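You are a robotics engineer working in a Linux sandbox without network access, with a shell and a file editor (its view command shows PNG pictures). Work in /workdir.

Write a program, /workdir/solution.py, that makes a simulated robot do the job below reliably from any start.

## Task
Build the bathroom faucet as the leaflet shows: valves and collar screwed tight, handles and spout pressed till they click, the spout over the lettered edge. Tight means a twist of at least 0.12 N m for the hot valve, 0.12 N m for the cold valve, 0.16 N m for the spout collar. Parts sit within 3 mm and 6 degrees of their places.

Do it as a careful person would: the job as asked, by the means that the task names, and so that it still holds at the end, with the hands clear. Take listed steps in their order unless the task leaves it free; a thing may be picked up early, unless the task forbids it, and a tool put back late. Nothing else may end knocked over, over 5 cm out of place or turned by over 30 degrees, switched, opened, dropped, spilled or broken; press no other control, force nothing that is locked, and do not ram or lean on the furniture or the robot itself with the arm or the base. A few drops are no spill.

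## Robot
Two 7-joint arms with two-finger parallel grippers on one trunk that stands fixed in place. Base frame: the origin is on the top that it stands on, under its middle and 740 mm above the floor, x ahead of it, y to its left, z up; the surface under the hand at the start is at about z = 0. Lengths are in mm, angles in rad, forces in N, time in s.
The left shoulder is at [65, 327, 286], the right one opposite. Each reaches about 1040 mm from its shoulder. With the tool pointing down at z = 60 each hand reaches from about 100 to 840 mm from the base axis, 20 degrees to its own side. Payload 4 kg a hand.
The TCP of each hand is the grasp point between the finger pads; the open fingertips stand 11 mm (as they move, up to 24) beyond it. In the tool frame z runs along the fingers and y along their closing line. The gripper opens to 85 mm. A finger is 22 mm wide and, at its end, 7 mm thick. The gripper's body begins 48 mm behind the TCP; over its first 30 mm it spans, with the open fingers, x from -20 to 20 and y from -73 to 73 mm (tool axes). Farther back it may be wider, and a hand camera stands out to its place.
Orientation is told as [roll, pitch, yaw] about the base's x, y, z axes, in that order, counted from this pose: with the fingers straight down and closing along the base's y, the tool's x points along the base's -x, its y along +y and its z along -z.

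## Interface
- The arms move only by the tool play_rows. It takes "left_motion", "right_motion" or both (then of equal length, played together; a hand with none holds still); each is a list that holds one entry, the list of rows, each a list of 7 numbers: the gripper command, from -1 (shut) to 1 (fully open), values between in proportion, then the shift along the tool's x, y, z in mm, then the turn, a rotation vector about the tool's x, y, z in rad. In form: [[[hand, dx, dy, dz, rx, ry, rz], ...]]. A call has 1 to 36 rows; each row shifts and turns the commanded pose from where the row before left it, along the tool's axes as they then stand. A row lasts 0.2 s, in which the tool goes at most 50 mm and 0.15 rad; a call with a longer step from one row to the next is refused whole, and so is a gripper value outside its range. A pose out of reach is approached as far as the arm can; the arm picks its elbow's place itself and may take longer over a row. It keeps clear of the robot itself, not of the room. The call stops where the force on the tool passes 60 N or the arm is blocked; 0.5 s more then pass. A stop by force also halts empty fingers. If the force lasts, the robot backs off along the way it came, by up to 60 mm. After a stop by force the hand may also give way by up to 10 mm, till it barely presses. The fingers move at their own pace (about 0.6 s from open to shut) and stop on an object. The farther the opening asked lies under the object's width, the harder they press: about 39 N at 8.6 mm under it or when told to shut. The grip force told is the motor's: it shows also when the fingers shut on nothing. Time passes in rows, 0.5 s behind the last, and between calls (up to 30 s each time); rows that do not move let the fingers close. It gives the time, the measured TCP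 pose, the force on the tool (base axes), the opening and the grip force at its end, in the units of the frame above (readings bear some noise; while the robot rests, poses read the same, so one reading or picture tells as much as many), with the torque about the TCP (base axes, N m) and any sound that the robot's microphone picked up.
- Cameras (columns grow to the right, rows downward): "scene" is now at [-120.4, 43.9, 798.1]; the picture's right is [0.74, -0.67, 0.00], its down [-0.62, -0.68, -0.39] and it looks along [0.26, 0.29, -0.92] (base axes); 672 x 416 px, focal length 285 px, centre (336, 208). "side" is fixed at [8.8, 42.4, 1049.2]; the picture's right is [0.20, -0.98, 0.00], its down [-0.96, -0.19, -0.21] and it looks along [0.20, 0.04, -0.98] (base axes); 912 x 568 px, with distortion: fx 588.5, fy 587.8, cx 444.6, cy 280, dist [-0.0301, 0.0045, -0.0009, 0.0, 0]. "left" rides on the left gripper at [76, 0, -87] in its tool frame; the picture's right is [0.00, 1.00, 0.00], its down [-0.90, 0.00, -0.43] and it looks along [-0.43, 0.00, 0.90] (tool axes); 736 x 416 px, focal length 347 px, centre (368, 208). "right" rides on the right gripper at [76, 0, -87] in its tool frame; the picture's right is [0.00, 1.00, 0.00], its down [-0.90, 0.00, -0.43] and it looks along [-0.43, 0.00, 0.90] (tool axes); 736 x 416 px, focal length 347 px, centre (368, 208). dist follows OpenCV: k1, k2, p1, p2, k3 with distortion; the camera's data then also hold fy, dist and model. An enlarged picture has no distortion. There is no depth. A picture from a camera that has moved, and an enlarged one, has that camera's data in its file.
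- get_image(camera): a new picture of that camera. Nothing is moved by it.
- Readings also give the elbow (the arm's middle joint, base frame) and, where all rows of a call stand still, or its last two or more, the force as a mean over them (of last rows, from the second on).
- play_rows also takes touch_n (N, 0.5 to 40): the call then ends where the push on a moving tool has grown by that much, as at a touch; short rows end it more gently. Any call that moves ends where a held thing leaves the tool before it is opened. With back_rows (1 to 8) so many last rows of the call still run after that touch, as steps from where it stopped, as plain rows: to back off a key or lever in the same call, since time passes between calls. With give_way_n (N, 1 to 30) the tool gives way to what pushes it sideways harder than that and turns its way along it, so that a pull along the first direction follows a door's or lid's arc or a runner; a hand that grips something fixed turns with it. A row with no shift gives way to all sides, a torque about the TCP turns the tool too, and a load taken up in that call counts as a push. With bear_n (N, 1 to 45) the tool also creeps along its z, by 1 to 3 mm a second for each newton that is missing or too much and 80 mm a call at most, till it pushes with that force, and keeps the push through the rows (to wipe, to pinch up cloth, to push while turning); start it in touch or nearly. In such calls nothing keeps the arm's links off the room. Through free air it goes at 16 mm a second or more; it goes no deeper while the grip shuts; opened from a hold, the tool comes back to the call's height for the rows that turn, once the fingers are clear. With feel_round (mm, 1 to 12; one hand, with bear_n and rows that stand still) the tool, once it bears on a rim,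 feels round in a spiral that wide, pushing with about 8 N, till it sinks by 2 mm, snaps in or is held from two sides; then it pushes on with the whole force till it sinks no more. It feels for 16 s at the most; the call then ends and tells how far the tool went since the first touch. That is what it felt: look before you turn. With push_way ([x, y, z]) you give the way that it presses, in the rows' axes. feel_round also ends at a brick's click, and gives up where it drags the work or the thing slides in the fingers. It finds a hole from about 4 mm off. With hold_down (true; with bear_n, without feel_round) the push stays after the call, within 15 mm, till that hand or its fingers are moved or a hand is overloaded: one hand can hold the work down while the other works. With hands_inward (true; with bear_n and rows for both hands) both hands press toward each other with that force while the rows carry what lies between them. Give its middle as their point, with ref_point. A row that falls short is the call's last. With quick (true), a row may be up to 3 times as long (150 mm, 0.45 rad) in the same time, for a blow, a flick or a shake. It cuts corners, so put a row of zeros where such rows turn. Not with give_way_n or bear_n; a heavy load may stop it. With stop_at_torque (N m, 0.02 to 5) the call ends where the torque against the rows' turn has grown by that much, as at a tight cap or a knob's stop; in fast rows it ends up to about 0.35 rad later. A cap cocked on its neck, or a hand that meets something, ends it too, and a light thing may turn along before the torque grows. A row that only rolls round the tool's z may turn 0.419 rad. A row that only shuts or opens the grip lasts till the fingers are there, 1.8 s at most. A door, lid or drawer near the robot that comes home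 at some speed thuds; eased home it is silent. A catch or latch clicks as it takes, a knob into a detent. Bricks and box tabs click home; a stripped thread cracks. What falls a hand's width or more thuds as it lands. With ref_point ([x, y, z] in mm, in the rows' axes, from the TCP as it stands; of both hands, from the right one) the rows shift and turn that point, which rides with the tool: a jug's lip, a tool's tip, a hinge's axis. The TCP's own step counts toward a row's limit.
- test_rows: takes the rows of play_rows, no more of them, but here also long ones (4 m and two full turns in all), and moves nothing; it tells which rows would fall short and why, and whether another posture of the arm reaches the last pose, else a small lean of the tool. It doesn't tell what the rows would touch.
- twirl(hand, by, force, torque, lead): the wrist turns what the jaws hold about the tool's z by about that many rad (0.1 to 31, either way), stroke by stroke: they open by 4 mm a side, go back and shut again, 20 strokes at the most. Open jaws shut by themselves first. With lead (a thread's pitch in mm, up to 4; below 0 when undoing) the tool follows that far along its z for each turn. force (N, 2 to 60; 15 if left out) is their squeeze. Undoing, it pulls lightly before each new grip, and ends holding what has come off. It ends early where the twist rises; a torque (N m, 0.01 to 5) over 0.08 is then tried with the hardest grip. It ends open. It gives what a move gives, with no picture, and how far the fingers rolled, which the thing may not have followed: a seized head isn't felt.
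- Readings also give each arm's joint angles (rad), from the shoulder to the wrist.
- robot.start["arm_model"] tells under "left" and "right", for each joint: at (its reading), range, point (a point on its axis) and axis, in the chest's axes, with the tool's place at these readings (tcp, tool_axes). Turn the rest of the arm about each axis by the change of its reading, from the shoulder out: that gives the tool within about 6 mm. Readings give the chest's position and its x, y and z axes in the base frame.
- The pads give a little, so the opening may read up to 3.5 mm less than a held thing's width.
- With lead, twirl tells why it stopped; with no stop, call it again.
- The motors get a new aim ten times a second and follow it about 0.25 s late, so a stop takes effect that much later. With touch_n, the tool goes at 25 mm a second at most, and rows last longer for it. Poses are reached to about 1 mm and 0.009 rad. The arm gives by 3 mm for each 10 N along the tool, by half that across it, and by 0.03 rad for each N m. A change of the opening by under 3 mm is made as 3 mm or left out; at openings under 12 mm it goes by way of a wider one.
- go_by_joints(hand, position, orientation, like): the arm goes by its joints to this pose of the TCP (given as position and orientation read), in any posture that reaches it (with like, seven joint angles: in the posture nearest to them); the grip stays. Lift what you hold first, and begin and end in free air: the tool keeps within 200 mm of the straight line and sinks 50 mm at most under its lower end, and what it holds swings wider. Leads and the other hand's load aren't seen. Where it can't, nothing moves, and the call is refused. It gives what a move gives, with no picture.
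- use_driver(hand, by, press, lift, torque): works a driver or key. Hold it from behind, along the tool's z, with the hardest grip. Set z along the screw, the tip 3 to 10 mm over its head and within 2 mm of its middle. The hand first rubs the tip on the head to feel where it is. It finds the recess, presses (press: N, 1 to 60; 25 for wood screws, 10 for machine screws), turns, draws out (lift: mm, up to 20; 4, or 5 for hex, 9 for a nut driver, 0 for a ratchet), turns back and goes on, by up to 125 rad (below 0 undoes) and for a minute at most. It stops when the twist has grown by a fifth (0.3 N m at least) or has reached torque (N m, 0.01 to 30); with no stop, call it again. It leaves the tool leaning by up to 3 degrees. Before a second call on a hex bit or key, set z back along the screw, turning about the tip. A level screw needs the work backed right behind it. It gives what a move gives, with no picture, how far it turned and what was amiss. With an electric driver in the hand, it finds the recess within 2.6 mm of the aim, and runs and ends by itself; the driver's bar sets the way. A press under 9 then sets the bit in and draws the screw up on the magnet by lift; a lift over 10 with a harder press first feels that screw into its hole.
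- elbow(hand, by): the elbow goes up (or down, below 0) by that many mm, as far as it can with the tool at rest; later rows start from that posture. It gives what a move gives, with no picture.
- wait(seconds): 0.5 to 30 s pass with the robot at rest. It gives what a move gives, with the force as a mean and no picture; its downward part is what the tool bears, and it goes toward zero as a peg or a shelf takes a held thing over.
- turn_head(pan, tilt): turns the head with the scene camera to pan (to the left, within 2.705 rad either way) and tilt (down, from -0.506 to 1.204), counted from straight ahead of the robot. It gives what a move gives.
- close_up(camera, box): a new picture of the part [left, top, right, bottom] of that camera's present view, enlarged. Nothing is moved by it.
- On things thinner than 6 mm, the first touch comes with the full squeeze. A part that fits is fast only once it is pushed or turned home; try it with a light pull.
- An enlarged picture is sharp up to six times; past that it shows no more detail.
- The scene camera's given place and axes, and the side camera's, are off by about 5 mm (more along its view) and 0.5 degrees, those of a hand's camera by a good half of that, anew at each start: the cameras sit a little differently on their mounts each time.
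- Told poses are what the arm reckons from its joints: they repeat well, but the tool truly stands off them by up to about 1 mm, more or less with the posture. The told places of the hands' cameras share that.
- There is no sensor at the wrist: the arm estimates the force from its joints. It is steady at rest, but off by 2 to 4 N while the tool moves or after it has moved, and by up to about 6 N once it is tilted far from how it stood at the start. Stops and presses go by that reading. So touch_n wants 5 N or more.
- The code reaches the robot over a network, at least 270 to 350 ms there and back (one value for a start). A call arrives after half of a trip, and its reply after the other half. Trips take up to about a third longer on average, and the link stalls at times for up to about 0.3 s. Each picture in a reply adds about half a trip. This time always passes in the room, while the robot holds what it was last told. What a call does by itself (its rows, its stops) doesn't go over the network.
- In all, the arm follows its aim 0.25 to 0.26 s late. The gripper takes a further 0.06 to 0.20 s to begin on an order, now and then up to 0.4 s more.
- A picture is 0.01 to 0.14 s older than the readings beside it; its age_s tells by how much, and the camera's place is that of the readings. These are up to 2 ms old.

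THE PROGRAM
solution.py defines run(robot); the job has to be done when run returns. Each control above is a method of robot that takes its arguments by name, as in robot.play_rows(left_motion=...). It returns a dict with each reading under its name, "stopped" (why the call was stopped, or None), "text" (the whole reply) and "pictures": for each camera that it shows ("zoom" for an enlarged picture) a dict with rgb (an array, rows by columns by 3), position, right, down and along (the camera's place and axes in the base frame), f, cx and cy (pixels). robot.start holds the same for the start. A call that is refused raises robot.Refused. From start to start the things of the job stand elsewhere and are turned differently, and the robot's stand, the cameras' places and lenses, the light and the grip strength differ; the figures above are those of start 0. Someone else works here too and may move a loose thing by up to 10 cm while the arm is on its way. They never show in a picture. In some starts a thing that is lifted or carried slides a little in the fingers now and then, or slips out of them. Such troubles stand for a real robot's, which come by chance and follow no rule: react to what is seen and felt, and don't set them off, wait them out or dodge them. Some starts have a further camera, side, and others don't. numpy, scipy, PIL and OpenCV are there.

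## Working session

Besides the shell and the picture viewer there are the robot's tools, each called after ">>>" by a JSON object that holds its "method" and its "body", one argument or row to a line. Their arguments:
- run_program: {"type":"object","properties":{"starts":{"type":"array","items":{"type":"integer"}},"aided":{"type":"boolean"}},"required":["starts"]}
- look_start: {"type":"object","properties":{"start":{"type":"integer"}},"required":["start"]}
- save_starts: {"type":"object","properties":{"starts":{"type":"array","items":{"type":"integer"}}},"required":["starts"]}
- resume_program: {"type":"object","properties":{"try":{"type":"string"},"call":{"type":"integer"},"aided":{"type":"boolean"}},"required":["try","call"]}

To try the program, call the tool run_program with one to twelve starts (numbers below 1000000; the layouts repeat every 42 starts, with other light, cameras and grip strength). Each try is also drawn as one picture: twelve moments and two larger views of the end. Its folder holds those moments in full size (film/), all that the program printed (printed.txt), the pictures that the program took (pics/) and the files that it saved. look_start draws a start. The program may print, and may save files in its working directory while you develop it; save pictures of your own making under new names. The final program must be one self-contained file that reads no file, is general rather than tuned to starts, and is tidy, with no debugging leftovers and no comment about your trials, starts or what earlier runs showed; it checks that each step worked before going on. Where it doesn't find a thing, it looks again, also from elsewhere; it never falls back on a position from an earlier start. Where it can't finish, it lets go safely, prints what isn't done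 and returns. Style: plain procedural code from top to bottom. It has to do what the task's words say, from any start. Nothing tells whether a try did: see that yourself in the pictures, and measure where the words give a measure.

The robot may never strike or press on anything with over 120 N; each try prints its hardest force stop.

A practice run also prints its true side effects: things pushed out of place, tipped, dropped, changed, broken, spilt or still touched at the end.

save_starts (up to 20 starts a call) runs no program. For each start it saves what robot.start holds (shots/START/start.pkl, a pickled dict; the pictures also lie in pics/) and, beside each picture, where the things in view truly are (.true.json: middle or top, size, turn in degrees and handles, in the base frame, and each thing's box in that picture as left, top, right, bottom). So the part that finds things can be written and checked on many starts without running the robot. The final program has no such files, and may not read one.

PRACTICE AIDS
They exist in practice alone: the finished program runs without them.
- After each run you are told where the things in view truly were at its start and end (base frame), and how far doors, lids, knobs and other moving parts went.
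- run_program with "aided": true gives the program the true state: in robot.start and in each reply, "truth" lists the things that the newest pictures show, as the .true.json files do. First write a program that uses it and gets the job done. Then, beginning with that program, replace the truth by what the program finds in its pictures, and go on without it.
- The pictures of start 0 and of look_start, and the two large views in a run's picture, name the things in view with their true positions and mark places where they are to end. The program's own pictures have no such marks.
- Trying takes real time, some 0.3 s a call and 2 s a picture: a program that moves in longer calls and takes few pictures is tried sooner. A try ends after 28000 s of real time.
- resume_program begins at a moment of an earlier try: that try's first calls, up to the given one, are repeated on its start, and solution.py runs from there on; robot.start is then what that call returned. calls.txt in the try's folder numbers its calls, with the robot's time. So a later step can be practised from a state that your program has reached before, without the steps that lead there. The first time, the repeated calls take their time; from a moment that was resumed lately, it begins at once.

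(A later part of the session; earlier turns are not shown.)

```bash
cd /workdir; sed -n 1520,2040p solution.py
```

```text
            yield snap(hand)


def block_views(names):
    """Pictures of the spout block, if what stands in it is wanted: the spout may hide the rod."""
    if "spout block" in S.things and {"rod", "spout"} & set(names):
        yield from near_views(apply(S.things["spout block"], 60 * Z), 290, 3)


def survey():
    """Find all that is on the table."""
    find_plate()
    middle, seen = S.things["plate"][:3, 3], []
    for hand in HANDS:
        park(hand)
    call("turn_head", pan=0.0, tilt=1.15)
    wide = snap("scene")
    notice("plate", snap("scene", middle, 170), near(middle, 40), 0.33)
    measure_table(wide)
    for name in BLOCKS:
        notice(name, wide, least=0.45)
    for pan in (0.4, -0.4, 0.8, -0.8):
        if notice("leaflet", wide, least=0.45):
            break
        call("turn_head", pan=pan, tilt=1.0)
        wide = snap("scene")
    for view in head_views(middle):
        seen.append(view)
        if notice_missing(missing(), view):
            break
    for hand in HANDS:
        calibrate(hand)
    for view in block_views(missing()):
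        if notice_missing([name for name in missing() if name in ("rod", "spout")], view):
            break
    for view in itertools.islice(hand_views(middle, seen), 5) if set(missing()) - set(BLOCKS) else ():
        if notice_missing(missing(), view):
            break


def views_for(name):
    """Ever more pictures to look for a lost part in: where it was last, from the head, from all over the table."""
    about, seen = S.last_seen.get(name, S.things["plate"][:3, 3]) * (1, 1, 0) + 15 * Z, []
    yield from near_views(about, 330, int(name in S.last_seen))
    yield from block_views([name])
    S.toppled.add(name)
    for view in head_views(about):
        seen.append(view)
        yield view
    yield from hand_views(about, seen)


def claim(name, view):
    """Look for the part also where later ones are thought to be: it takes a place that it fits clearly better."""
    if notice_missing([name], view):
        return True
    for rival in [thing for thing in PARTS[PARTS.index(name) + 1:] if thing in S.things and thing not in S.done]:
        pose = S.things.pop(rival)
        within = near(middle_of(rival, pose), 30)
        theirs = spot(rival, view, within)
        if notice(name, view, within, max(SURE, theirs.quality + 0.1 if theirs else 0)):
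            return True
        S.things[rival] = pose
    return False


def locate(name):
    """The part's pose; it is searched for if it is not known."""
    if name in S.last_seen and name not in S.things and near(seat(name, 0)[:3, 3], 60)(S.last_seen[name][None])[0]:
        sight_seat(None, name)
    if name not in S.things and not any(claim(name, view) for view in views_for(name)):
        S.misses.clear()
        raise Trouble(f"the {name} is not to be found")
    return S.things[name]


def look_closer(hand, name):
    """Measure a part from over it, and see what has changed about it; tells whether it is still thereabouts."""
    place, size = middle_of(name, S.things[name]), 95 if name == "spout" else 50
    wide = snap(hand)
    for thing in (*BLOCKS, "spout", *ROUND):
        if thing != name and thing not in S.done:
            before = middle_of(thing, S.things[thing]) if thing in S.things else place
            if np.linalg.norm(before - place) < 220:
                notice(thing, wide, near(before, 150), 0.45)
    close = snap(hand, place, size)
    if notice(name, close, near(place, size), 0.33) or notice(name, wide, near(place, 160)):
        return True
    pose = S.things.pop(name)
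    found = track(name, cover_up(close, close.hiding), pose, (4, 4, 0.5, 0, 0, 0.05), place, things_about(["wall"]))
    if found.match > 0.6:
        S.things[name] = found.pose
    else:
        S.misses.append((name, place))
    return name in S.things


def sight_plate(hand, name):
    """Lay the plate anew on a picture from over the part's place, so that the arm's own errors drop out."""
    view = snap(hand, seat(name, 45)[:3, 3], 85)
    screens = things_about(["plate"]) + (solids_of(name, view.tool @ S.held.in_tool) if S.held else [])
    known = S.plates.get(hand, S.things["plate"])
    cover_up(view, view.hiding)
    found = fit("plate", [view], known, (1.5, 1.5, 0.7, 0, 0, 0.004), (2, 1.2, 0.8, 0.5), screens)
    S.things["plate"] = found.pose if found.match > 0.2 and gap(found.pose, known)[0] < 3.5 else known


def sight_load(in_doubt):
    """See how the part lies in the jaws: it may have shifted, or swung about the closing line.

    A valve's depth and tilt show poorly, so it is taken to lie as it was gripped unless there is cause for doubt."""
    held = S.held
    name, height = ("spout end", 30) if held.name == "spout" else (held.name, 0.6 * held.grip.height)
    pads, valve = Z * (fingertip(held.grip.width) - 12), kind_of(name) == "valve"
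    for size in (45, 90):
        view = snap(held.hand, apply(S.aim[held.hand] @ held.in_tool, Z * height), size)
        view.pose = S.mount[held.hand]
        cover_up(view, finger_solids(np.eye(4), opening(held.hand)))
        best = max((track(name, view, held.in_tool @ flat(0, 0, roll), (2, 0.5, 5, 0.015, 0.2, 0), pads)
                    for roll in TURNS[:4 if valve else 1]), key=lambda found: found.match)
        if best.match > 0.5:
            shift = middle_of(name, best.pose) - middle_of(name, held.in_tool)
            aside = np.linalg.norm(np.cross(shift, unit(pads - MOUNT[:3, 3])))
            if in_doubt or not valve or aside > 1.5 or angle_between(best.pose[:3, 2], held.in_tool[:3, 2]) > 0.16:
                held.in_tool = in_grasp(held.name, best.pose, np.eye(4))
            return


def seated(hand, name):
    """Note the part's pose if the hand's camera shows it standing in its place."""
    heights, kind = SEATS[name], kind_of(name)
    pose = seat(name, (heights.rest + heights.home) / 2)
    spread = (0.5, 0.5, 1 + (heights.rest - heights.home) / 2, 0.008, 0.008, {"valve": 0.5, "spout": 0.15}.get(kind, 0))
    view = snap(hand, middle_of(name, seat(name, heights.rest)), 80 if name == "spout" else 45)
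    cover_up(view, view.hiding)
    best = max((track(name, view, each, spread, pose[:3, 3], things_about([name, "wall"]))
                for each in (spun(name, pose) if name == "spout" else [pose])), key=lambda found: found.match)
    if best.match < {"spout": 0.45, "rod": 0.68}.get(name, 0.55):
        return False
    S.things[name] = best.pose
    return True


def sight_seat(hand, name):
    """The part's pose in the plate's frame, seen from here or else from other sides; None if it is not in its place."""
    point = middle_of(name, seat(name, SEATS[name].rest))
    for hand in itertools.chain([hand], (look_at(point, 230, 3 * k, (-0.1, 0.1, 0.9)) for k in range(3))):
        if hand and seated(hand, name):
            return inverse(S.things["plate"]) @ S.things[name]
    lose(name, point)
    return None


# ---------------------------------------------------------------- handling the parts

def withdraw(hand, by=HOVER):
    glide(hand, backed(S.aim[hand], by))


def lose(name, where):
    """Note that a part has left the jaws or its place, and may lie anyhow."""
    S.things.pop(name, None)
    S.held, S.last_seen[name] = None, where
    S.toppled.add(name)


def check_load():
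    """Make sure that the part is still between the jaws."""
    held = S.held
    if opening(held.hand) < held.grip.width - 7:
        lose(held.name, tool_pose(held.hand)[:3, 3])
        raise Trouble(f"the {held.name} has slipped out")


def come_down(hand, goal):
    """Bring the tool gently to a pose along its own axis; tells whether it got there."""
    glide(hand, backed(goal, 32), touch_n=15)
    glide(hand, goal, touch_n=10)
    return gap(tool_pose(hand), goal)[0] < 4


def go_over(name, way, width):
    """Bring a hand over a loose part and look at it again; tells whether it lies about as it did."""
    planned, hand = S.things[name], way.hand
    spare = tool_clearance(way.above[None], hand_balls(width), surroundings(hand, name))[0]
    set_opening(hand, width + np.clip(spare, 0, 15))
    go(way)
    return (look_closer(hand, name) and angle_between(S.things[name][:3, 2], planned[:3, 2]) < 0.3
            and np.linalg.norm(middle_of(name, S.things[name]) - middle_of(name, planned)) < 25)


def take(name, way):
    """Go over the part, look again, grip it and lift it; tells whether it lay as the pick was planned."""
    pick, hand = way.pick, way.pick.hand
    if not go_over(name, pick, pick.grip.width + JAW_ROOM):
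        return False
    pose = S.things[name]
    grip, bar = holds(name, pose)[:pick.hold + 1][-1]
    closing = max((c for group in closings(name, bar) for c in group), key=lambda c: c @ pick.at[:3, 1])
    grasp = grasp_of(grip, bar, closing, pick.lean)
    if gap(grasp, pick.at)[1] > 0.3 or not best_posture(
            hand, [backed(grasp), grasp], hand_balls(pick.grip.width + JAW_ROOM - 2), surroundings(hand, name)):
        return False
    set_opening(hand, pick.grip.width + JAW_ROOM)
    glide(hand, backed(grasp))
    if come_down(hand, grasp):
        set_opening(hand, 0)
        if -5 < opening(hand) - pick.grip.width < 2.5:
            aside = apply(inverse(tool_pose(hand)) @ bar, Z * grip.height)[1]
            S.held = SimpleNamespace(hand=hand, name=name, grip=grip, rests=way.rests,
                                     in_tool=in_grasp(name, pose, tool_pose(hand) @ frame(Y * aside)))
            del S.things[name]
            glide(hand, moved(S.aim[hand], Z * lift_for(name)))
            check_load()
            return True
        set_opening(hand, pick.grip.width + JAW_ROOM)
    withdraw(hand)
    S.misses.append((name, middle_of(name, pose)))
    lose(name, middle_of(name, pose))
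    raise Trouble(f"the jaws missed the {name}")


def let_go():
    """Open the jaws a little and draw the hand back."""
    held, S.held = S.held, None
    S.things[held.name] = tool_pose(held.hand) @ held.in_tool
    S.last_seen[held.name] = middle_of(held.name, S.things[held.name])
    set_opening(held.hand, held.grip.width + JAW_ROOM)
    withdraw(held.hand)


def lower(tool, margin, beyond):
    """Lower the held part from a little above this tool pose till it touches; gives how high it stayed."""
    hand = S.held.hand
    glide(hand, moved(tool, Z * margin))
    check_load()
    glide(hand, moved(tool, -Z * beyond), touch_n=6)
    check_load()
    return tool_pose(hand)[2, 3] - tool[2, 3]


def put_aside(choices):
    """Put the held part down on the table, at the first of the rests that the arm can get to."""
    held = S.held
    for poses in choices:
        place = set_down(held.name, held, moved(np.array(poses), 5 * Z), 40)
        if place:
            go(place)
            lower(place.at, 10, 9)
            S.toppled.add(held.name)
            return let_go()
    raise Trouble(f"there is no place to put the {held.name} down")


def insert(name):
    """Bring the held part into its place till it rests, and let go; tells whether it went in.

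    The spout is let go just short of its catch, as it no longer turns once it has clicked."""
    held, heights, beyond = S.held, SEATS[name], -3 if name == "spout" else 8
    hand, depth, place = held.hand, heights.entry - heights.rest, None
    for attempt in range(5):
        poses, rise = seat_poses(name)
        place = place or set_down(name, held, poses, rise)
        if not place:
            return False
        go(place)
        check_load()
        sight_load(attempt > 1)
        sight_plate(hand, name)
        tool = min(np.array(seat_poses(name)[0]) @ inverse(held.in_tool), key=lambda pose: gap(pose, place.at)[1])
        if gap(tool, place.at)[1] > 0.12:
            place = None
            continue
        glide(hand, moved(tool, Z * rise))
        high = lower(tool, depth + 5, beyond)
        if high > min(depth / 2, 6) and attempt and abs(high - depth) < 4:
            play(hand, [[-1, 0, 0, 0, 0, 0, 0]] * 2, bear_n=8, feel_round=4, push_way=(-S.aim[hand][2, :3]).tolist())
            check_load()
            high = S.aim[hand][2, 3] - tool[2, 3]
            high = lower(moved(S.aim[hand], -Z * high), high + 1, beyond)
        if -6 < high <= min(depth / 2, 6):
            let_go()
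            return True
        glide(hand, moved(S.aim[hand], Z * (rise - high)))
        check_load()
    return False


def drag(name):
    """Slide a part that the jaws can't get at toward free table, with the shut fingertips on its top."""
    def top():
        points = apply(S.things[name], (0, 0, GRIPS[kind_of(name)].height)) + np.outer(np.arange(40), Z)
        return points[distance(solids_of(name, S.things[name]), points) <= 0][-1]

    point = top()
    for shift, aside, lean in itertools.product(drag_shifts(name, S.things[name])[:6], (0, 5), (0, 0.3, 0.6)):
        axes = [rot(Z * a) @ TOOL_DOWN @ rot(Y * s * lean) for a in TURNS[::2] for s in {1, -1 if lean else 1}]
        tools = [frame(point + each @ (0, aside, -fingertip(0)), each) for each in axes]
        way = either_hand(name, [[backed(tool), tool, moved(tool, shift)] for tool in tools], hand_balls(2))
        if way:
            break
    else:
        lose(name, point)
        raise Trouble(f"no hand can get at the {name}")
    hand = way.hand
    if not go_over(name, way, 45):
        return
    at = moved(way.at, top() - point)
    if not best_posture(hand, [backed(at), at], hand_balls(0), surroundings(hand, name)):
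        return
    set_opening(hand, 0)
    glide(hand, backed(at))
    if come_down(hand, backed(at, 14)):
        glide(hand, backed(at, -6), touch_n=6)
        glide(hand, moved(S.aim[hand], shift), step=4, bear_n=7, give_way_n=15)
        S.things[name] = moved(S.things[name], 0.7 * shift)
    withdraw(hand)
    set_opening(hand, 50)
    look_closer(hand, name)


def fetch(name):
    """One go at taking the part, so that it can go to its place or else to a better rest."""
    pose = locate(name)
    if in_place(name):
        return
    first, second = (way_by_rest, straight_way) if misses_at(name, pose) else (straight_way, way_by_rest)
    way = first(name, pose) or second(name, pose)
    if way:
        take(name, way)
    else:
        drag(name)


def deliver(name):
    """Bring the held part to its place; where that can't be done, put it down to take it anew."""
    held = S.held
    check_load()
    if not held.rests and insert(name):
        sight_seat(held.hand, name)
    else:
        put_aside(itertools.chain(held.rests, rests(name)))


def stand_over(name, paths, width):
    """Bring a hand over the part in its place; gives the hand and its path, laid on the plate as seen from there."""
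    before = S.things["plate"]
    way = either_hand(name, paths, hand_balls(width))
    if not way:
        return None
    set_opening(way.hand, width)
    go(way)
    sight_plate(way.hand, name)
    way.path = S.things["plate"] @ inverse(before) @ way.path
    return way


def screw(name):
    """Turn a valve or the collar in, stroke by stroke, till the twist is there twice running."""
    heights, grip, pitch = SEATS[name], GRIPS[kind_of(name)], PITCHES[kind_of(name)]
    home = seat(name, heights.home + 4)
    tools = [grasp_of(grip, home, rot(Z * a) @ home[:3, 1], 0) for a in TURNS]
    for steps in (8, 4, 2) if kind_of(name) == "valve" else (8, 6, 4, 2):
        paths = [[backed(tool, 50)] + [tool @ flat(0, 0, a) for a in TURNS[:steps + 1]] for tool in tools]
        way = stand_over(name, paths, grip.width + 17)
        if way:
            break
    else:
        raise Trouble(f"no hand can turn the {name}")
    hand, bottom, stops = way.hand, way.path[1], 0
    rise = np.clip(S.things[name][2, 3] - heights.home, 0, heights.rest - heights.home + 1)
    if not come_down(hand, backed(bottom, rise)):
        withdraw(hand, 45)
        raise Trouble(f"the jaws can't get round the {name}")
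    for _ in range(int(45 / TURNS[steps])):
        lead = pitch if rise > 0 else 0.01
        reply = call("twirl", hand=hand, by=float(TURNS[steps]), force=15, torque=TWIST, lead=lead)
        rise = max(rise - pitch * abs(reply.get("fingers rolled", 0)) / (2 * math.pi), 0)
        S.aim[hand], S.grip[hand] = tool_pose(hand), 2 * opening(hand) / FULL_WIDTH - 1
        stops = stops + 1 if "twist" in reply["text"] else 0
        tight = stops > (1 if abs(reply.get("fingers rolled", 0)) < 0.3 else 3)
        if tight or "hold nothing" in reply["text"]:
            break
        roll = rotvec(S.aim[hand][:3, :3].T @ bottom[:3, :3])[2]
        rows = [[S.grip[hand], 0, 0, 0, 0, 0, roll / 6]] * 6
        change = inverse(S.aim[hand] @ flat(0, 0, roll)) @ backed(bottom, rise)
        play(hand, rows + [[S.grip[hand], *change[:3, 3].tolist(), *rotvec(change[:3, :3]).tolist()]])
    withdraw(hand, 50)
    found = sight_seat(hand, name)
    return tight and found is not None and abs(found[2, 3] - heights.home) < 2.2


def press(hand):
    """Bear down ever harder till a click is heard."""
    still = [[-1, 0, 0, 0, 0, 0, 0]] * 8
    for push in (14, 24, 34, 45):
        if not S.clicked:
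            play(hand, still, bear_n=push, give_way_n=2)
    for _ in range(3):
        if not S.clicked:
            play(hand, [[-1, 0, 0, 1.2, 0, 0, 0]] + still[:2])


def press_handle(name):
    """Press a handle home with the shut fingertips."""
    top = seat(name, SEATS[name].home + SOLIDS["handle"][0][3] + fingertip(0))
    tools = [top @ frame(axes=rot(Z * a) @ TOOL_DOWN) for a in TURNS]
    way = stand_over(name, [[backed(tool, 20), tool] for tool in tools], 0)
    if not way:
        raise Trouble(f"no hand can press the {name}")
    glide(way.hand, backed(way.path[1], 10))
    glide(way.hand, way.path[1], touch_n=6)
    press(way.hand)
    withdraw(way.hand, 30)
    set_opening(way.hand, 60)
    sight_seat(way.hand, name)


def spout_askew():
    """By how much the spout was last seen to be turned away from the lettered edge."""
    return wrap(heading(S.things["spout"][:3, 0]) - heading(-S.things["plate"][:3, 0]))


def press_spout():
    """Turn the spout over the lettered edge and press it home; if it has clicked in askew, pull it up first."""
    goal, askew, width = seat("spout", SEATS["spout"].rest), spout_askew(), GRIPS["spout"].width + JAW_ROOM + 8
    tools = [backed(grasp_of(GRIPS["spout"], goal, s * goal[:3, 1], 0), 16) for s in (1, -1)]
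    paths = [[backed(tool @ flat(0, 0, -askew), 55), tool @ flat(0, 0, -askew), tool] for tool in tools]
    way = stand_over("spout", paths, width)
    if not way:
        raise Trouble("no hand can press the spout")
    hand, square = way.hand, way.path[2]
    seated(hand, "spout")
    grasp = square @ flat(0, 0, -spout_askew())
    if come_down(hand, grasp):
        set_opening(hand, 0)
        if S.clicked:
            glide(hand, backed(grasp, 15), backed(square, 15), step=2, turn=0.05)
            S.clicked = False
        glide(hand, square, step=2, turn=0.05)
        press(hand)
        glide(hand, backed(tool_pose(hand), 1))
        set_opening(hand, width)
    withdraw(hand, 55)
    sight_seat(hand, "spout")


def fasten(name):
    """Finish a part that rests in its place; tells whether it is done."""
    kind = kind_of(name)
    if kind in PITCHES:
        return screw(name)
    if kind == "spout":
        if not S.clicked or abs(spout_askew()) > ASKEW:
            press_spout()
        return in_place(name) and S.clicked and abs(spout_askew()) <= ASKEW
    if kind == "handle" and not S.clicked:
        press_handle(name)
    if kind == "rod":
        sight_seat(None, name)
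    return in_place(name) and (S.clicked or kind != "handle")


def in_place(name):
    """Whether the part was last seen standing in its place."""
    if name not in S.things:
        return False
    found, heights = inverse(S.things["plate"]) @ S.things[name], SEATS[name]
    return (math.hypot(found[0, 3] - heights.x, found[1, 3] - heights.y) < 5 and found[2, 2] > 0.98
            and heights.home - 7 < found[2, 3] < heights.rest + 4)


def install(name):
    """Bring a part to its place and fasten it, going on from whatever happens to it on the way."""
    S.clicked, last = False, "it is not fast"
    for attempt in range(30):
        S.chance = np.clip(0.25 * (attempt - 2), 0, 2)
        try:
            if not S.held and not in_place(name):
                fetch(name)
            if S.held:
                S.clicked = False
                deliver(name)
            if in_place(name) and fasten(name):
                return
        except (Trouble, S.robot.Refused) as trouble:
            last = trouble
    raise Trouble(f"the {name} could not be fitted ({last})")


def clear_hands():
    """Put down what is still held and take the arms away."""
    if S.held:
        with contextlib.suppress(Trouble, S.robot.Refused):
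            put_aside(rests(S.held.name))
    if S.held:
        tool = S.aim[S.held.hand]
        glide(S.held.hand, moved(tool, -Z * tool[2, 3]), touch_n=6)
        let_go()
    for hand in HANDS if "wall" in S.things else ():
        with contextlib.suppress(Trouble, S.robot.Refused):
            park(hand)


def run(robot):
    begin(robot)
    try:
        survey()
        for name in PARTS:
            install(name)
            S.done.append(name)
        if sight_seat(None, "rod") is None:
            S.done.remove("rod")
            install("rod")
        print("The faucet is built.")
    except (Trouble, robot.Refused) as trouble:
        print(f"Stopped: {trouble}. Not done: {', '.join(name for name in PARTS if name not in S.done)}.")
    clear_hands()
```

```bash
cd /workdir; cp solution.py /tmp/solution_047.py; rm -rf /tmp/src_047; cp -r src /tmp/src_047
```

```text
(no output)
```

>>> {"method": "run_program", "body": {
  "starts": [200,203,206,209,213,214,217,221,225,232,240,248]
}}

```text
start 200: the program ran to its end; ended at 1162 s after 421 calls; force stops 0; side effects: none; picture: runs/047_start200/film.png
truly, at the start (base frame, mm): valve cover middle [57.0, 159.0, 19.0], turned 145.0 degrees; valve cover middle [127.0, 43.0, 19.0], turned -127.0 degrees; plug rod middle [385.0, -316.0, 41.0], turned -73.0 degrees; hot valve middle [421.0, -93.0, 12.0], turned 163.0 degrees; hot faucet handle middle [167.0, -107.0, 13.0], turned -44.0 degrees; cold valve middle [429.0, 247.0, 12.0], turned 158.0 degrees; cold faucet handle middle [30.0, -175.0, 13.0], turned -10.0 degrees; spout collar middle [383.0, 119.0, 13.0], turned 156.0 degrees; faucet spout middle [329.0, -255.0, 80.0], turned -73.0 degrees; leaflet middle [617.0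, 24.0, 133.0], turned -82.0 degrees; spout block middle [374.0, -278.0, 17.0], turned -73.0 degrees
truly, at the end (base frame, mm): valve cover middle [302.0, -95.0, 57.0], turned 107.0 degrees; valve cover middle [302.0, 55.0, 57.0], turned -143.0 degrees; plug rod middle [341.0, -21.0, 74.0], turned -30.0 degrees; hot valve middle [302.0, 55.0, 66.0], turned 151.0 degrees; hot faucet handle middle [302.0, 55.0, 90.0], turned -14.0 degrees; cold valve middle [302.0, -95.0, 66.0], turned 107.0 degrees; cold faucet handle middle [302.0, -95.0, 90.0], turned 16.0 degrees; spout collar middle [302.0, -20.0, 52.0], turned 127.0 degrees; faucet spout middle [268.0, -21.0, 111.0], turned -89.0 degrees
The faucet is built.

start 203: the program ran to its end; ended at 1080 s after 422 calls; force stops 0; side effects: none; picture: runs/047_start203/film.png
truly, at the start (base frame, mm): valve cover middle [334.0, 305.0, 19.0], turned -68.0 degrees; valve cover middle [395.0, 77.0, 19.0], turned -16.0 degrees; plug rod middle [409.0, -177.0, 41.0], turned -109.0 degrees; hot valve middle [391.0, -11.0, 12.0], turned 148.0 degrees; hot faucet handle middle [280.0, -301.0, 13.0], turned -31.0 degrees; cold valve middle [395.0, 224.0, 12.0], turned 44.0 degrees; cold faucet handle middle [70.0, -197.0, 13.0], turned 91.0 degrees; spout collar middle [404.0, 332.0, 13.0], turned -49.0 degrees; faucet spout middle [400.0, -95.0, 80.0], turned -109.0 degrees; leaflet middle [648.0, 183.0, 133.0], turned -89.0 degrees; spout block middle [422.0, -140.0, 17.0], turned -109.0 degrees
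truly, at the end (base frame, mm): valve cover middle [302.0, 5.0, 57.0], turned -68.0 degrees; valve cover middle [302.0, 155.0, 57.0], turned -31.0 degrees; plug rod middle [340.0, 80.0, 74.0], turned -109.0 degrees; hot valve middle [302.0, 155.0, 66.0], turned -164.0 degrees; hot faucet handle middle [302.0, 155.0, 90.0], turned 14.0 degrees; cold valve middle [302.0, 5.0, 66.0], turned 28.0 degrees; cold faucet handle middle [302.0, 5.0, 90.0], turned 151.0 degrees; spout collar middle [302.0, 80.0, 52.0], turned -107.0 degrees; faucet spout middle [268.0, 82.0, 111.0], turned -93.0 degrees
The faucet is built.

start 206: the program ran to its end; ended at 1135 s after 412 calls; force stops 0; side effects: none; picture: runs/047_start206/film.png
truly, at the start (base frame, mm): valve cover middle [346.0, 168.0, 19.0], turned 82.0 degrees; valve cover middle [62.0, 211.0, 19.0], turned -45.0 degrees; plug rod middle [386.0, -373.0, 41.0], turned -60.0 degrees; hot valve middle [357.0, 16.0, 12.0], turned 20.0 degrees; hot faucet handle middle [90.0, -175.0, 13.0], turned -61.0 degrees; cold valve middle [342.0, -65.0, 12.0], turned 20.0 degrees; cold faucet handle middle [406.0, -170.0, 13.0], turned -90.0 degrees; spout collar middle [291.0, 331.0, 13.0], turned -61.0 degrees; faucet spout middle [317.0, -326.0, 80.0], turned -60.0 degrees; leaflet middle [574.0, -51.0, 133.0], turned -88.0 degrees; spout block middle [366.0, -339.0, 17.0], turned -60.0 degrees
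truly, at the end (base frame, mm): valve cover middle [252.0, 5.0, 57.0], turned 82.0 degrees; valve cover middle [253.0, -145.0, 57.0], turned 16.0 degrees; plug rod middle [290.0, -70.0, 74.0], turned -14.0 degrees; hot valve middle [252.0, 5.0, 66.0], turned 48.0 degrees; hot faucet handle middle [252.0, 5.0, 90.0], turned -30.0 degrees; cold valve middle [252.0, -145.0, 66.0], turned -28.0 degrees; cold faucet handle middle [252.0, -145.0, 90.0], turned -104.0 degrees; spout collar middle [252.0, -70.0, 52.0], turned -76.0 degrees; faucet spout middle [218.0, -70.0, 111.0], turned -89.0 degrees
The faucet is built.

start 209: the program ran to its end; ended at 1111 s after 413 calls; force stops 0; side effects: none; picture: runs/047_start209/film.png
truly, at the start (base frame, mm): valve cover middle [466.0, -139.0, 19.0], turned -35.0 degrees; valve cover middle [355.0, -221.0, 19.0], turned -154.0 degrees; plug rod middle [720.0, -36.0, 41.0], turned 24.0 degrees; hot valve middle [479.0, 79.0, 12.0], turned 123.0 degrees; hot faucet handle middle [585.0, 65.0, 13.0], turned 87.0 degrees; cold valve middle [319.0, -72.0, 12.0], turned -161.0 degrees; cold faucet handle middle [789.0, -226.0, 13.0], turned -83.0 degrees; spout collar middle [270.0, -189.0, 13.0], turned -6.0 degrees; faucet spout middle [665.0, -99.0, 80.0], turned 24.0 degrees; leaflet middle [446.0, 291.0, 133.0], turned 1.0 degrees; spout block middle [683.0, -53.0, 17.0], turned 24.0 degrees; valve block middle [235.0, -88.0, 10.0], turned 0.0 degrees
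truly, at the end (base frame, mm): valve cover middle [395.0, -48.0, 57.0], turned 12.0 degrees; valve cover middle [544.0, -48.0, 57.0], turned -139.0 degrees; plug rod middle [470.0, -10.0, 74.0], turned 39.0 degrees; hot valve middle [395.0, -48.0, 66.0], turned 122.0 degrees; hot faucet handle middle [395.0, -48.0, 90.0], turned 72.0 degrees; cold valve middle [545.0, -48.0, 66.0], turned 7.0 degrees; cold faucet handle middle [545.0, -48.0, 90.0], turned -43.0 degrees; spout collar middle [470.0, -48.0, 52.0], turned 41.0 degrees; faucet spout middle [470.0, -82.0, 111.0], turned -1.0 degrees
The faucet is built.

start 213: the program ran to its end; ended at 1153 s after 432 calls; force stops 0; side effects: none; picture: runs/047_start213/film.png
truly, at the start (base frame, mm): valve cover middle [141.0, 129.0, 19.0], turned -169.0 degrees; valve cover middle [221.0, 76.0, 19.0], turned 176.0 degrees; plug rod middle [658.0, -24.0, 41.0], turned -22.0 degrees; hot valve middle [271.0, -180.0, 12.0], turned -2.0 degrees; hot faucet handle middle [381.0, 131.0, 13.0], turned 160.0 degrees; cold valve middle [65.0, 105.0, 12.0], turned -32.0 degrees; cold faucet handle middle [741.0, -164.0, 13.0], turned -138.0 degrees; spout collar middle [137.0, -15.0, 13.0], turned 57.0 degrees; faucet spout middle [575.0, -29.0, 80.0], turned -22.0 degrees; leaflet middle [446.0, 295.0, 133.0], turned -7.0 degrees; spout block middle [621.0, -9.0, 17.0], turned -22.0 degrees; valve block middle [135.0, -88.0, 10.0], turned 0.0 degrees
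truly, at the end (base frame, mm): valve cover middle [445.0, -47.0, 57.0], turned 146.0 degrees; valve cover middle [295.0, -48.0, 57.0], turned 146.0 degrees; plug rod middle [370.0, -10.0, 74.0], turned -22.0 degrees; hot valve middle [295.0, -48.0, 66.0], turned -59.0 degrees; hot faucet handle middle [295.0, -48.0, 90.0], turned 146.0 degrees; cold valve middle [445.0, -48.0, 66.0], turned 45.0 degrees; cold faucet handle middle [445.0, -48.0, 90.0], turned -123.0 degrees; spout collar middle [370.0, -48.0, 52.0], turned 67.0 degrees; faucet spout middle [370.0, -82.0, 111.0], turned -1.0 degrees
The faucet is built.

start 214: the program ran to its end; ended at 1307 s after 500 calls; force stops 0; side effects: none; picture: runs/047_start214/film.png
truly, at the start (base frame, mm): valve cover middle [435.0, 84.0, 19.0], turned 12.0 degrees; valve cover middle [193.0, 123.0, 19.0], turned 151.0 degrees; plug rod middle [762.0, -9.0, 41.0], turned -18.0 degrees; hot valve middle [591.0, 108.0, 12.0], turned -64.0 degrees; hot faucet handle middle [447.0, -189.0, 13.0], turned -56.0 degrees; cold valve middle [221.0, 42.0, 12.0], turned -2.0 degrees; cold faucet handle middle [737.0, -193.0, 13.0], turned -73.0 degrees; spout collar middle [372.0, -179.0, 13.0], turned -160.0 degrees; faucet spout middle [679.0, -20.0, 80.0], turned -18.0 degrees; leaflet middle [578.0, 264.0, 133.0], turned 4.0 degrees; valve block middle [235.0, -88.0, 10.0], turned 0.0 degrees
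truly, at the end (base frame, mm): valve cover middle [395.0, -48.0, 57.0], turned 72.0 degrees; valve cover middle [545.0, -48.0, 57.0], turned 106.0 degrees; plug rod middle [470.0, -10.0, 74.0], turned 1.0 degrees; hot valve middle [395.0, -48.0, 66.0], turned -23.0 degrees; hot faucet handle middle [395.0, -48.0, 90.0], turned -41.0 degrees; cold valve middle [545.0, -48.0, 66.0], turned 1.0 degrees; cold faucet handle middle [545.0, -48.0, 90.0], turned -58.0 degrees; spout collar middle [470.0, -48.0, 52.0], turned -134.0 degrees; faucet spout middle [470.0, -82.0, 111.0], turned 0.0 degrees
The faucet is built.

start 217: the program ran to its end; ended at 1076 s after 397 calls; force stops 0; side effects: none; picture: runs/047_start217/film.png
truly, at the start (base frame, mm): valve cover middle [409.0, 234.0, 19.0], turned 23.0 degrees; valve cover middle [479.0, -38.0, 19.0], turned 165.0 degrees; plug rod middle [316.0, -217.0, 41.0], turned -107.0 degrees; hot valve middle [419.0, 154.0, 12.0], turned 33.0 degrees; hot faucet handle middle [155.0, -54.0, 13.0], turned 164.0 degrees; cold valve middle [374.0, 52.0, 19.0], turned -88.0 degrees; cold faucet handle middle [208.0, 155.0, 13.0], turned -168.0 degrees; spout collar middle [152.0, 373.0, 13.0], turned 66.0 degrees; faucet spout middle [304.0, -135.0, 80.0], turned -107.0 degrees; spout block middle [328.0, -179.0, 17.0], turned -107.0 degrees; leaflet middle [643.0, 113.0, 133.0], turned -96.0 degrees; valve block middle [262.0, 315.0, 10.0], turned -90.0 degrees
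truly, at the end (base frame, mm): valve cover middle [302.0, 5.0, 57.0], turned 23.0 degrees; valve cover middle [303.0, 156.0, 57.0], turned -165.0 degrees; plug rod middle [340.0, 80.0, 74.0], turned -106.0 degrees; hot valve middle [302.0, 155.0, 66.0], turned 90.0 degrees; hot faucet handle middle [302.0, 155.0, 90.0], turned 149.0 degrees; cold valve middle [302.0, 5.0, 66.0], turned -118.0 degrees; cold faucet handle middle [302.0, 5.0, 90.0], turned 178.0 degrees; spout collar middle [302.0, 80.0, 52.0], turned 52.0 degrees; faucet spout middle [268.0, 80.0, 111.0], turned -90.0 degrees
The faucet is built.

start 221: the program ran to its end; ended at 1051 s after 394 calls; force stops 0; side effects: none; picture: runs/047_start221/film.png
truly, at the start (base frame, mm): valve cover middle [350.0, 168.0, 19.0], turned -22.0 degrees; valve cover middle [290.0, 325.0, 19.0], turned -97.0 degrees; plug rod middle [225.0, -119.0, 41.0], turned -70.0 degrees; hot valve middle [163.0, 201.0, 12.0], turned 135.0 degrees; hot faucet handle middle [53.0, 124.0, 13.0], turned 112.0 degrees; cold valve middle [165.0, 115.0, 12.0], turned -9.0 degrees; cold faucet handle middle [375.0, 76.0, 13.0], turned -155.0 degrees; spout collar middle [339.0, 417.0, 13.0], turned 25.0 degrees; faucet spout middle [166.0, -61.0, 80.0], turned -70.0 degrees; leaflet middle [584.0, 169.0, 133.0], turned -84.0 degrees; spout block middle [211.0, -82.0, 17.0], turned -70.0 degrees; valve block middle [212.0, 365.0, 10.0], turned -90.0 degrees
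truly, at the end (base frame, mm): valve cover middle [252.0, 55.0, 57.0], turned -37.0 degrees; valve cover middle [253.0, 205.0, 57.0], turned -97.0 degrees; plug rod middle [290.0, 131.0, 74.0], turned -65.0 degrees; hot valve middle [252.0, 205.0, 66.0], turned -134.0 degrees; hot faucet handle middle [252.0, 205.0, 90.0], turned 97.0 degrees; cold valve middle [252.0, 55.0, 66.0], turned -89.0 degrees; cold faucet handle middle [252.0, 55.0, 90.0], turned -139.0 degrees; spout collar middle [252.0, 130.0, 52.0], turned -32.0 degrees; faucet spout middle [218.0, 130.0, 111.0], turned -90.0 degrees
The faucet is built.

start 225: the program ran to its end; ended at 1070 s after 404 calls; force stops 0; side effects: none; picture: runs/047_start225/film.png
truly, at the start (base frame, mm): valve cover middle [174.0, 389.0, 19.0], turned -50.0 degrees; valve cover middle [374.0, 560.0, 19.0], turned 35.0 degrees; plug rod middle [457.0, -22.0, 41.0], turned -76.0 degrees; hot valve middle [352.0, 447.0, 12.0], turned 127.0 degrees; hot faucet handle middle [214.0, 235.0, 13.0], turned -24.0 degrees; cold valve middle [454.0, 389.0, 12.0], turned 180.0 degrees; cold faucet handle middle [403.0, 197.0, 13.0], turned 32.0 degrees; spout collar middle [419.0, 283.0, 13.0], turned -57.0 degrees; faucet spout middle [404.0, 42.0, 80.0], turned -76.0 degrees; spout block middle [447.0, 17.0, 17.0], turned -76.0 degrees; leaflet middle [635.0, 316.0, 133.0], turned -92.0 degrees; valve block middle [262.0, 515.0, 10.0], turned -90.0 degrees
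truly, at the end (base frame, mm): valve cover middle [302.0, 206.0, 57.0], turned -126.0 degrees; valve cover middle [302.0, 355.0, 57.0], turned 5.0 degrees; plug rod middle [340.0, 280.0, 74.0], turned -76.0 degrees; hot valve middle [302.0, 355.0, 66.0], turned -89.0 degrees; hot faucet handle middle [302.0, 355.0, 90.0], turned -114.0 degrees; cold valve middle [302.0, 205.0, 66.0], turned -134.0 degrees; cold faucet handle middle [302.0, 205.0, 90.0], turned 31.0 degrees; spout collar middle [302.0, 280.0, 52.0], turned -42.0 degrees; faucet spout middle [268.0, 279.0, 111.0], turned -89.0 degrees
The faucet is built.

start 232: the program ran to its end; ended at 1209 s after 476 calls; force stops 0; side effects: none; picture: runs/047_start232/film.png
truly, at the start (base frame, mm): valve cover middle [293.0, 441.0, 19.0], turned -44.0 degrees; valve cover middle [347.0, 551.0, 19.0], turned -65.0 degrees; plug rod middle [260.0, -87.0, 41.0], turned -98.0 degrees; hot valve middle [350.0, 190.0, 12.0], turned 18.0 degrees; hot faucet handle middle [135.0, 26.0, 13.0], turned -102.0 degrees; cold valve middle [283.0, 159.0, 12.0], turned -178.0 degrees; cold faucet handle middle [368.0, 28.0, 13.0], turned 102.0 degrees; spout collar middle [297.0, 295.0, 13.0], turned -54.0 degrees; faucet spout middle [235.0, -8.0, 80.0], turned -98.0 degrees; leaflet middle [537.0, 236.0, 133.0], turned -86.0 degrees; spout block middle [266.0, -47.0, 17.0], turned -98.0 degrees
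truly, at the end (base frame, mm): valve cover middle [202.0, 155.0, 57.0], turned 29.0 degrees; valve cover middle [202.0, 305.0, 57.0], turned 129.0 degrees; plug rod middle [240.0, 231.0, 74.0], turned -71.0 degrees; hot valve middle [202.0, 305.0, 66.0], turned -149.0 degrees; hot faucet handle middle [202.0, 305.0, 90.0], turned 123.0 degrees; cold valve middle [202.0, 155.0, 66.0], turned -168.0 degrees; cold faucet handle middle [202.0, 155.0, 90.0], turned 133.0 degrees; spout collar middle [202.0, 230.0, 52.0], turned -54.0 degrees; faucet spout middle [168.0, 230.0, 111.0], turned -90.0 degrees
The faucet is built.

start 240: the program ran to its end; ended at 1069 s after 413 calls; force stops 0; side effects: none; picture: runs/047_start240/film.png
truly, at the start (base frame, mm): valve cover middle [385.0, 369.0, 19.0], turned -60.0 degrees; valve cover middle [56.0, 130.0, 19.0], turned 74.0 degrees; plug rod middle [337.0, -334.0, 41.0], turned -98.0 degrees; hot valve middle [522.0, 158.0, 12.0], turned 11.0 degrees; hot faucet handle middle [234.0, -176.0, 13.0], turned -4.0 degrees; cold valve middle [219.0, 41.0, 12.0], turned 146.0 degrees; cold faucet handle middle [104.0, -225.0, 13.0], turned -11.0 degrees; spout collar middle [140.0, 63.0, 13.0], turned -62.0 degrees; faucet spout middle [312.0, -255.0, 80.0], turned -98.0 degrees; leaflet middle [608.0, -134.0, 133.0], turned -80.0 degrees; spout block middle [343.0, -294.0, 17.0], turned -98.0 degrees
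truly, at the end (base frame, mm): valve cover middle [302.0, -95.0, 57.0], turned -120.0 degrees; valve cover middle [302.0, 55.0, 57.0], turned 45.0 degrees; plug rod middle [340.0, -20.0, 74.0], turned -52.0 degrees; hot valve middle [302.0, 55.0, 66.0], turned -58.0 degrees; hot faucet handle middle [302.0, 55.0, 90.0], turned -19.0 degrees; cold valve middle [302.0, -95.0, 66.0], turned -43.0 degrees; cold faucet handle middle [302.0, -95.0, 90.0], turned 3.0 degrees; spout collar middle [302.0, -20.0, 52.0], turned -76.0 degrees; faucet spout middle [268.0, -20.0, 111.0], turned -90.0 degrees
The faucet is built.

start 248: the program ran to its end; ended at 1220 s after 425 calls; force stops 0; side effects: none; picture: runs/047_start248/film.png
truly, at the start (base frame, mm): valve cover middle [346.0, 168.0, 19.0], turned 82.0 degrees; valve cover middle [62.0, 211.0, 19.0], turned -45.0 degrees; plug rod middle [386.0, -373.0, 41.0], turned -60.0 degrees; hot valve middle [357.0, 16.0, 12.0], turned 20.0 degrees; hot faucet handle middle [90.0, -175.0, 13.0], turned -61.0 degrees; cold valve middle [342.0, -65.0, 12.0], turned 20.0 degrees; cold faucet handle middle [406.0, -170.0, 13.0], turned -90.0 degrees; spout collar middle [291.0, 331.0, 13.0], turned -61.0 degrees; faucet spout middle [317.0, -326.0, 80.0], turned -60.0 degrees; leaflet middle [574.0, -51.0, 133.0], turned -88.0 degrees; spout block middle [366.0, -339.0, 17.0], turned -60.0 degrees
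truly, at the end (base frame, mm): valve cover middle [252.0, 5.0, 57.0], turned 82.0 degrees; valve cover middle [252.0, -145.0, 57.0], turned 18.0 degrees; plug rod middle [290.0, -70.0, 74.0], turned -15.0 degrees; hot valve middle [252.0, 5.0, 66.0], turned 49.0 degrees; hot faucet handle middle [252.0, 5.0, 90.0], turned -30.0 degrees; cold valve middle [252.0, -145.0, 66.0], turned -8.0 degrees; cold faucet handle middle [252.0, -145.0, 90.0], turned -105.0 degrees; spout collar middle [252.0, -70.0, 52.0], turned -76.0 degrees; faucet spout middle [218.0, -71.0, 111.0], turned -89.0 degrees
The faucet is built.
```

View /workdir/runs/047_start203/film.png

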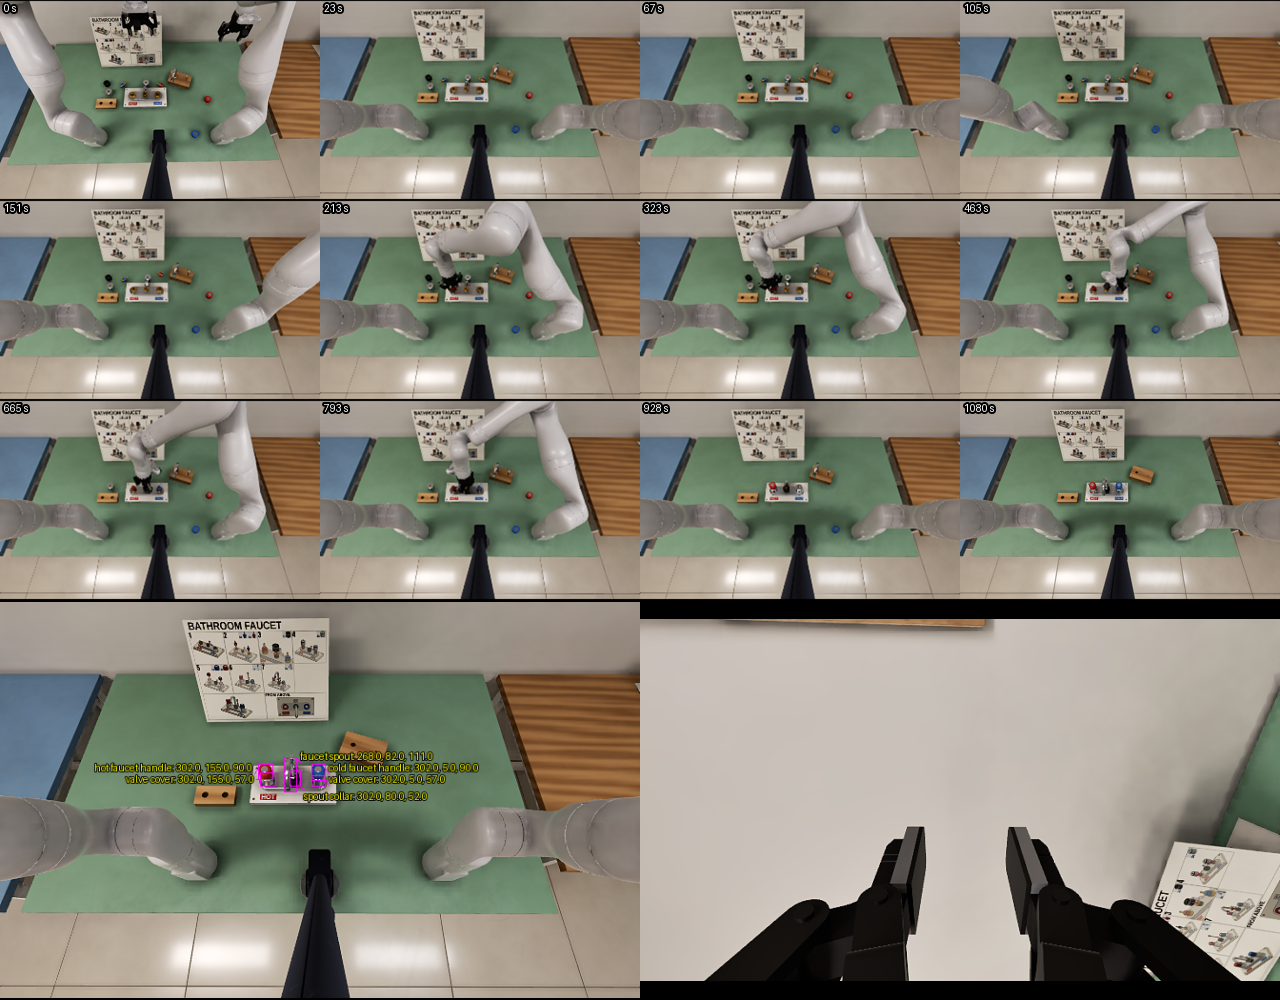

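```bash
cd /workdir; tail -45 runs/047_start203/calls.txt | cut -c1-170
```

```text
378 1008.7 s go_by_joints
379 1008.9 s close_up
380 1011.7 s play_rows
381 1014.1 s go_by_joints
382 1016.6 s go_by_joints
383 1019.5 s go_by_joints
384 1021.5 s go_by_joints
385 1021.9 s get_image
386 1022.7 s close_up
387 1025.3 s play_rows
388 1026.3 s play_rows
389 1028.2 s play_rows
390 1030.3 s play_rows
391 1031.8 s play_rows
392 1032.8 s play_rows
393 1034.2 s go_by_joints
394 1036.4 s go_by_joints
395 1037.7 s go_by_joints
396 1038.0 s close_up
397 1038.7 s close_up
398 1040.0 s play_rows
399 1041.0 s play_rows
400 1043.0 s play_rows
401 1044.4 s play_rows
402 1046.3 s play_rows
403 1046.6 s close_up
404 1049.0 s play_rows
405 1050.1 s go_by_joints
406 1050.4 s close_up
407 1051.0 s close_up
408 1054.5 s play_rows
409 1056.6 s play_rows
410 1058.0 s play_rows
411 1059.0 s play_rows
412 1061.5 s play_rows
413 1063.9 s play_rows
414 1066.3 s play_rows
415 1067.3 s play_rows
416 1069.0 s play_rows
417 1070.3 s play_rows
418 1070.7 s close_up
419 1073.6 s go_by_joints
420 1073.9 s close_up
421 1077.5 s go_by_joints
422 1079.7 s go_by_joints
```

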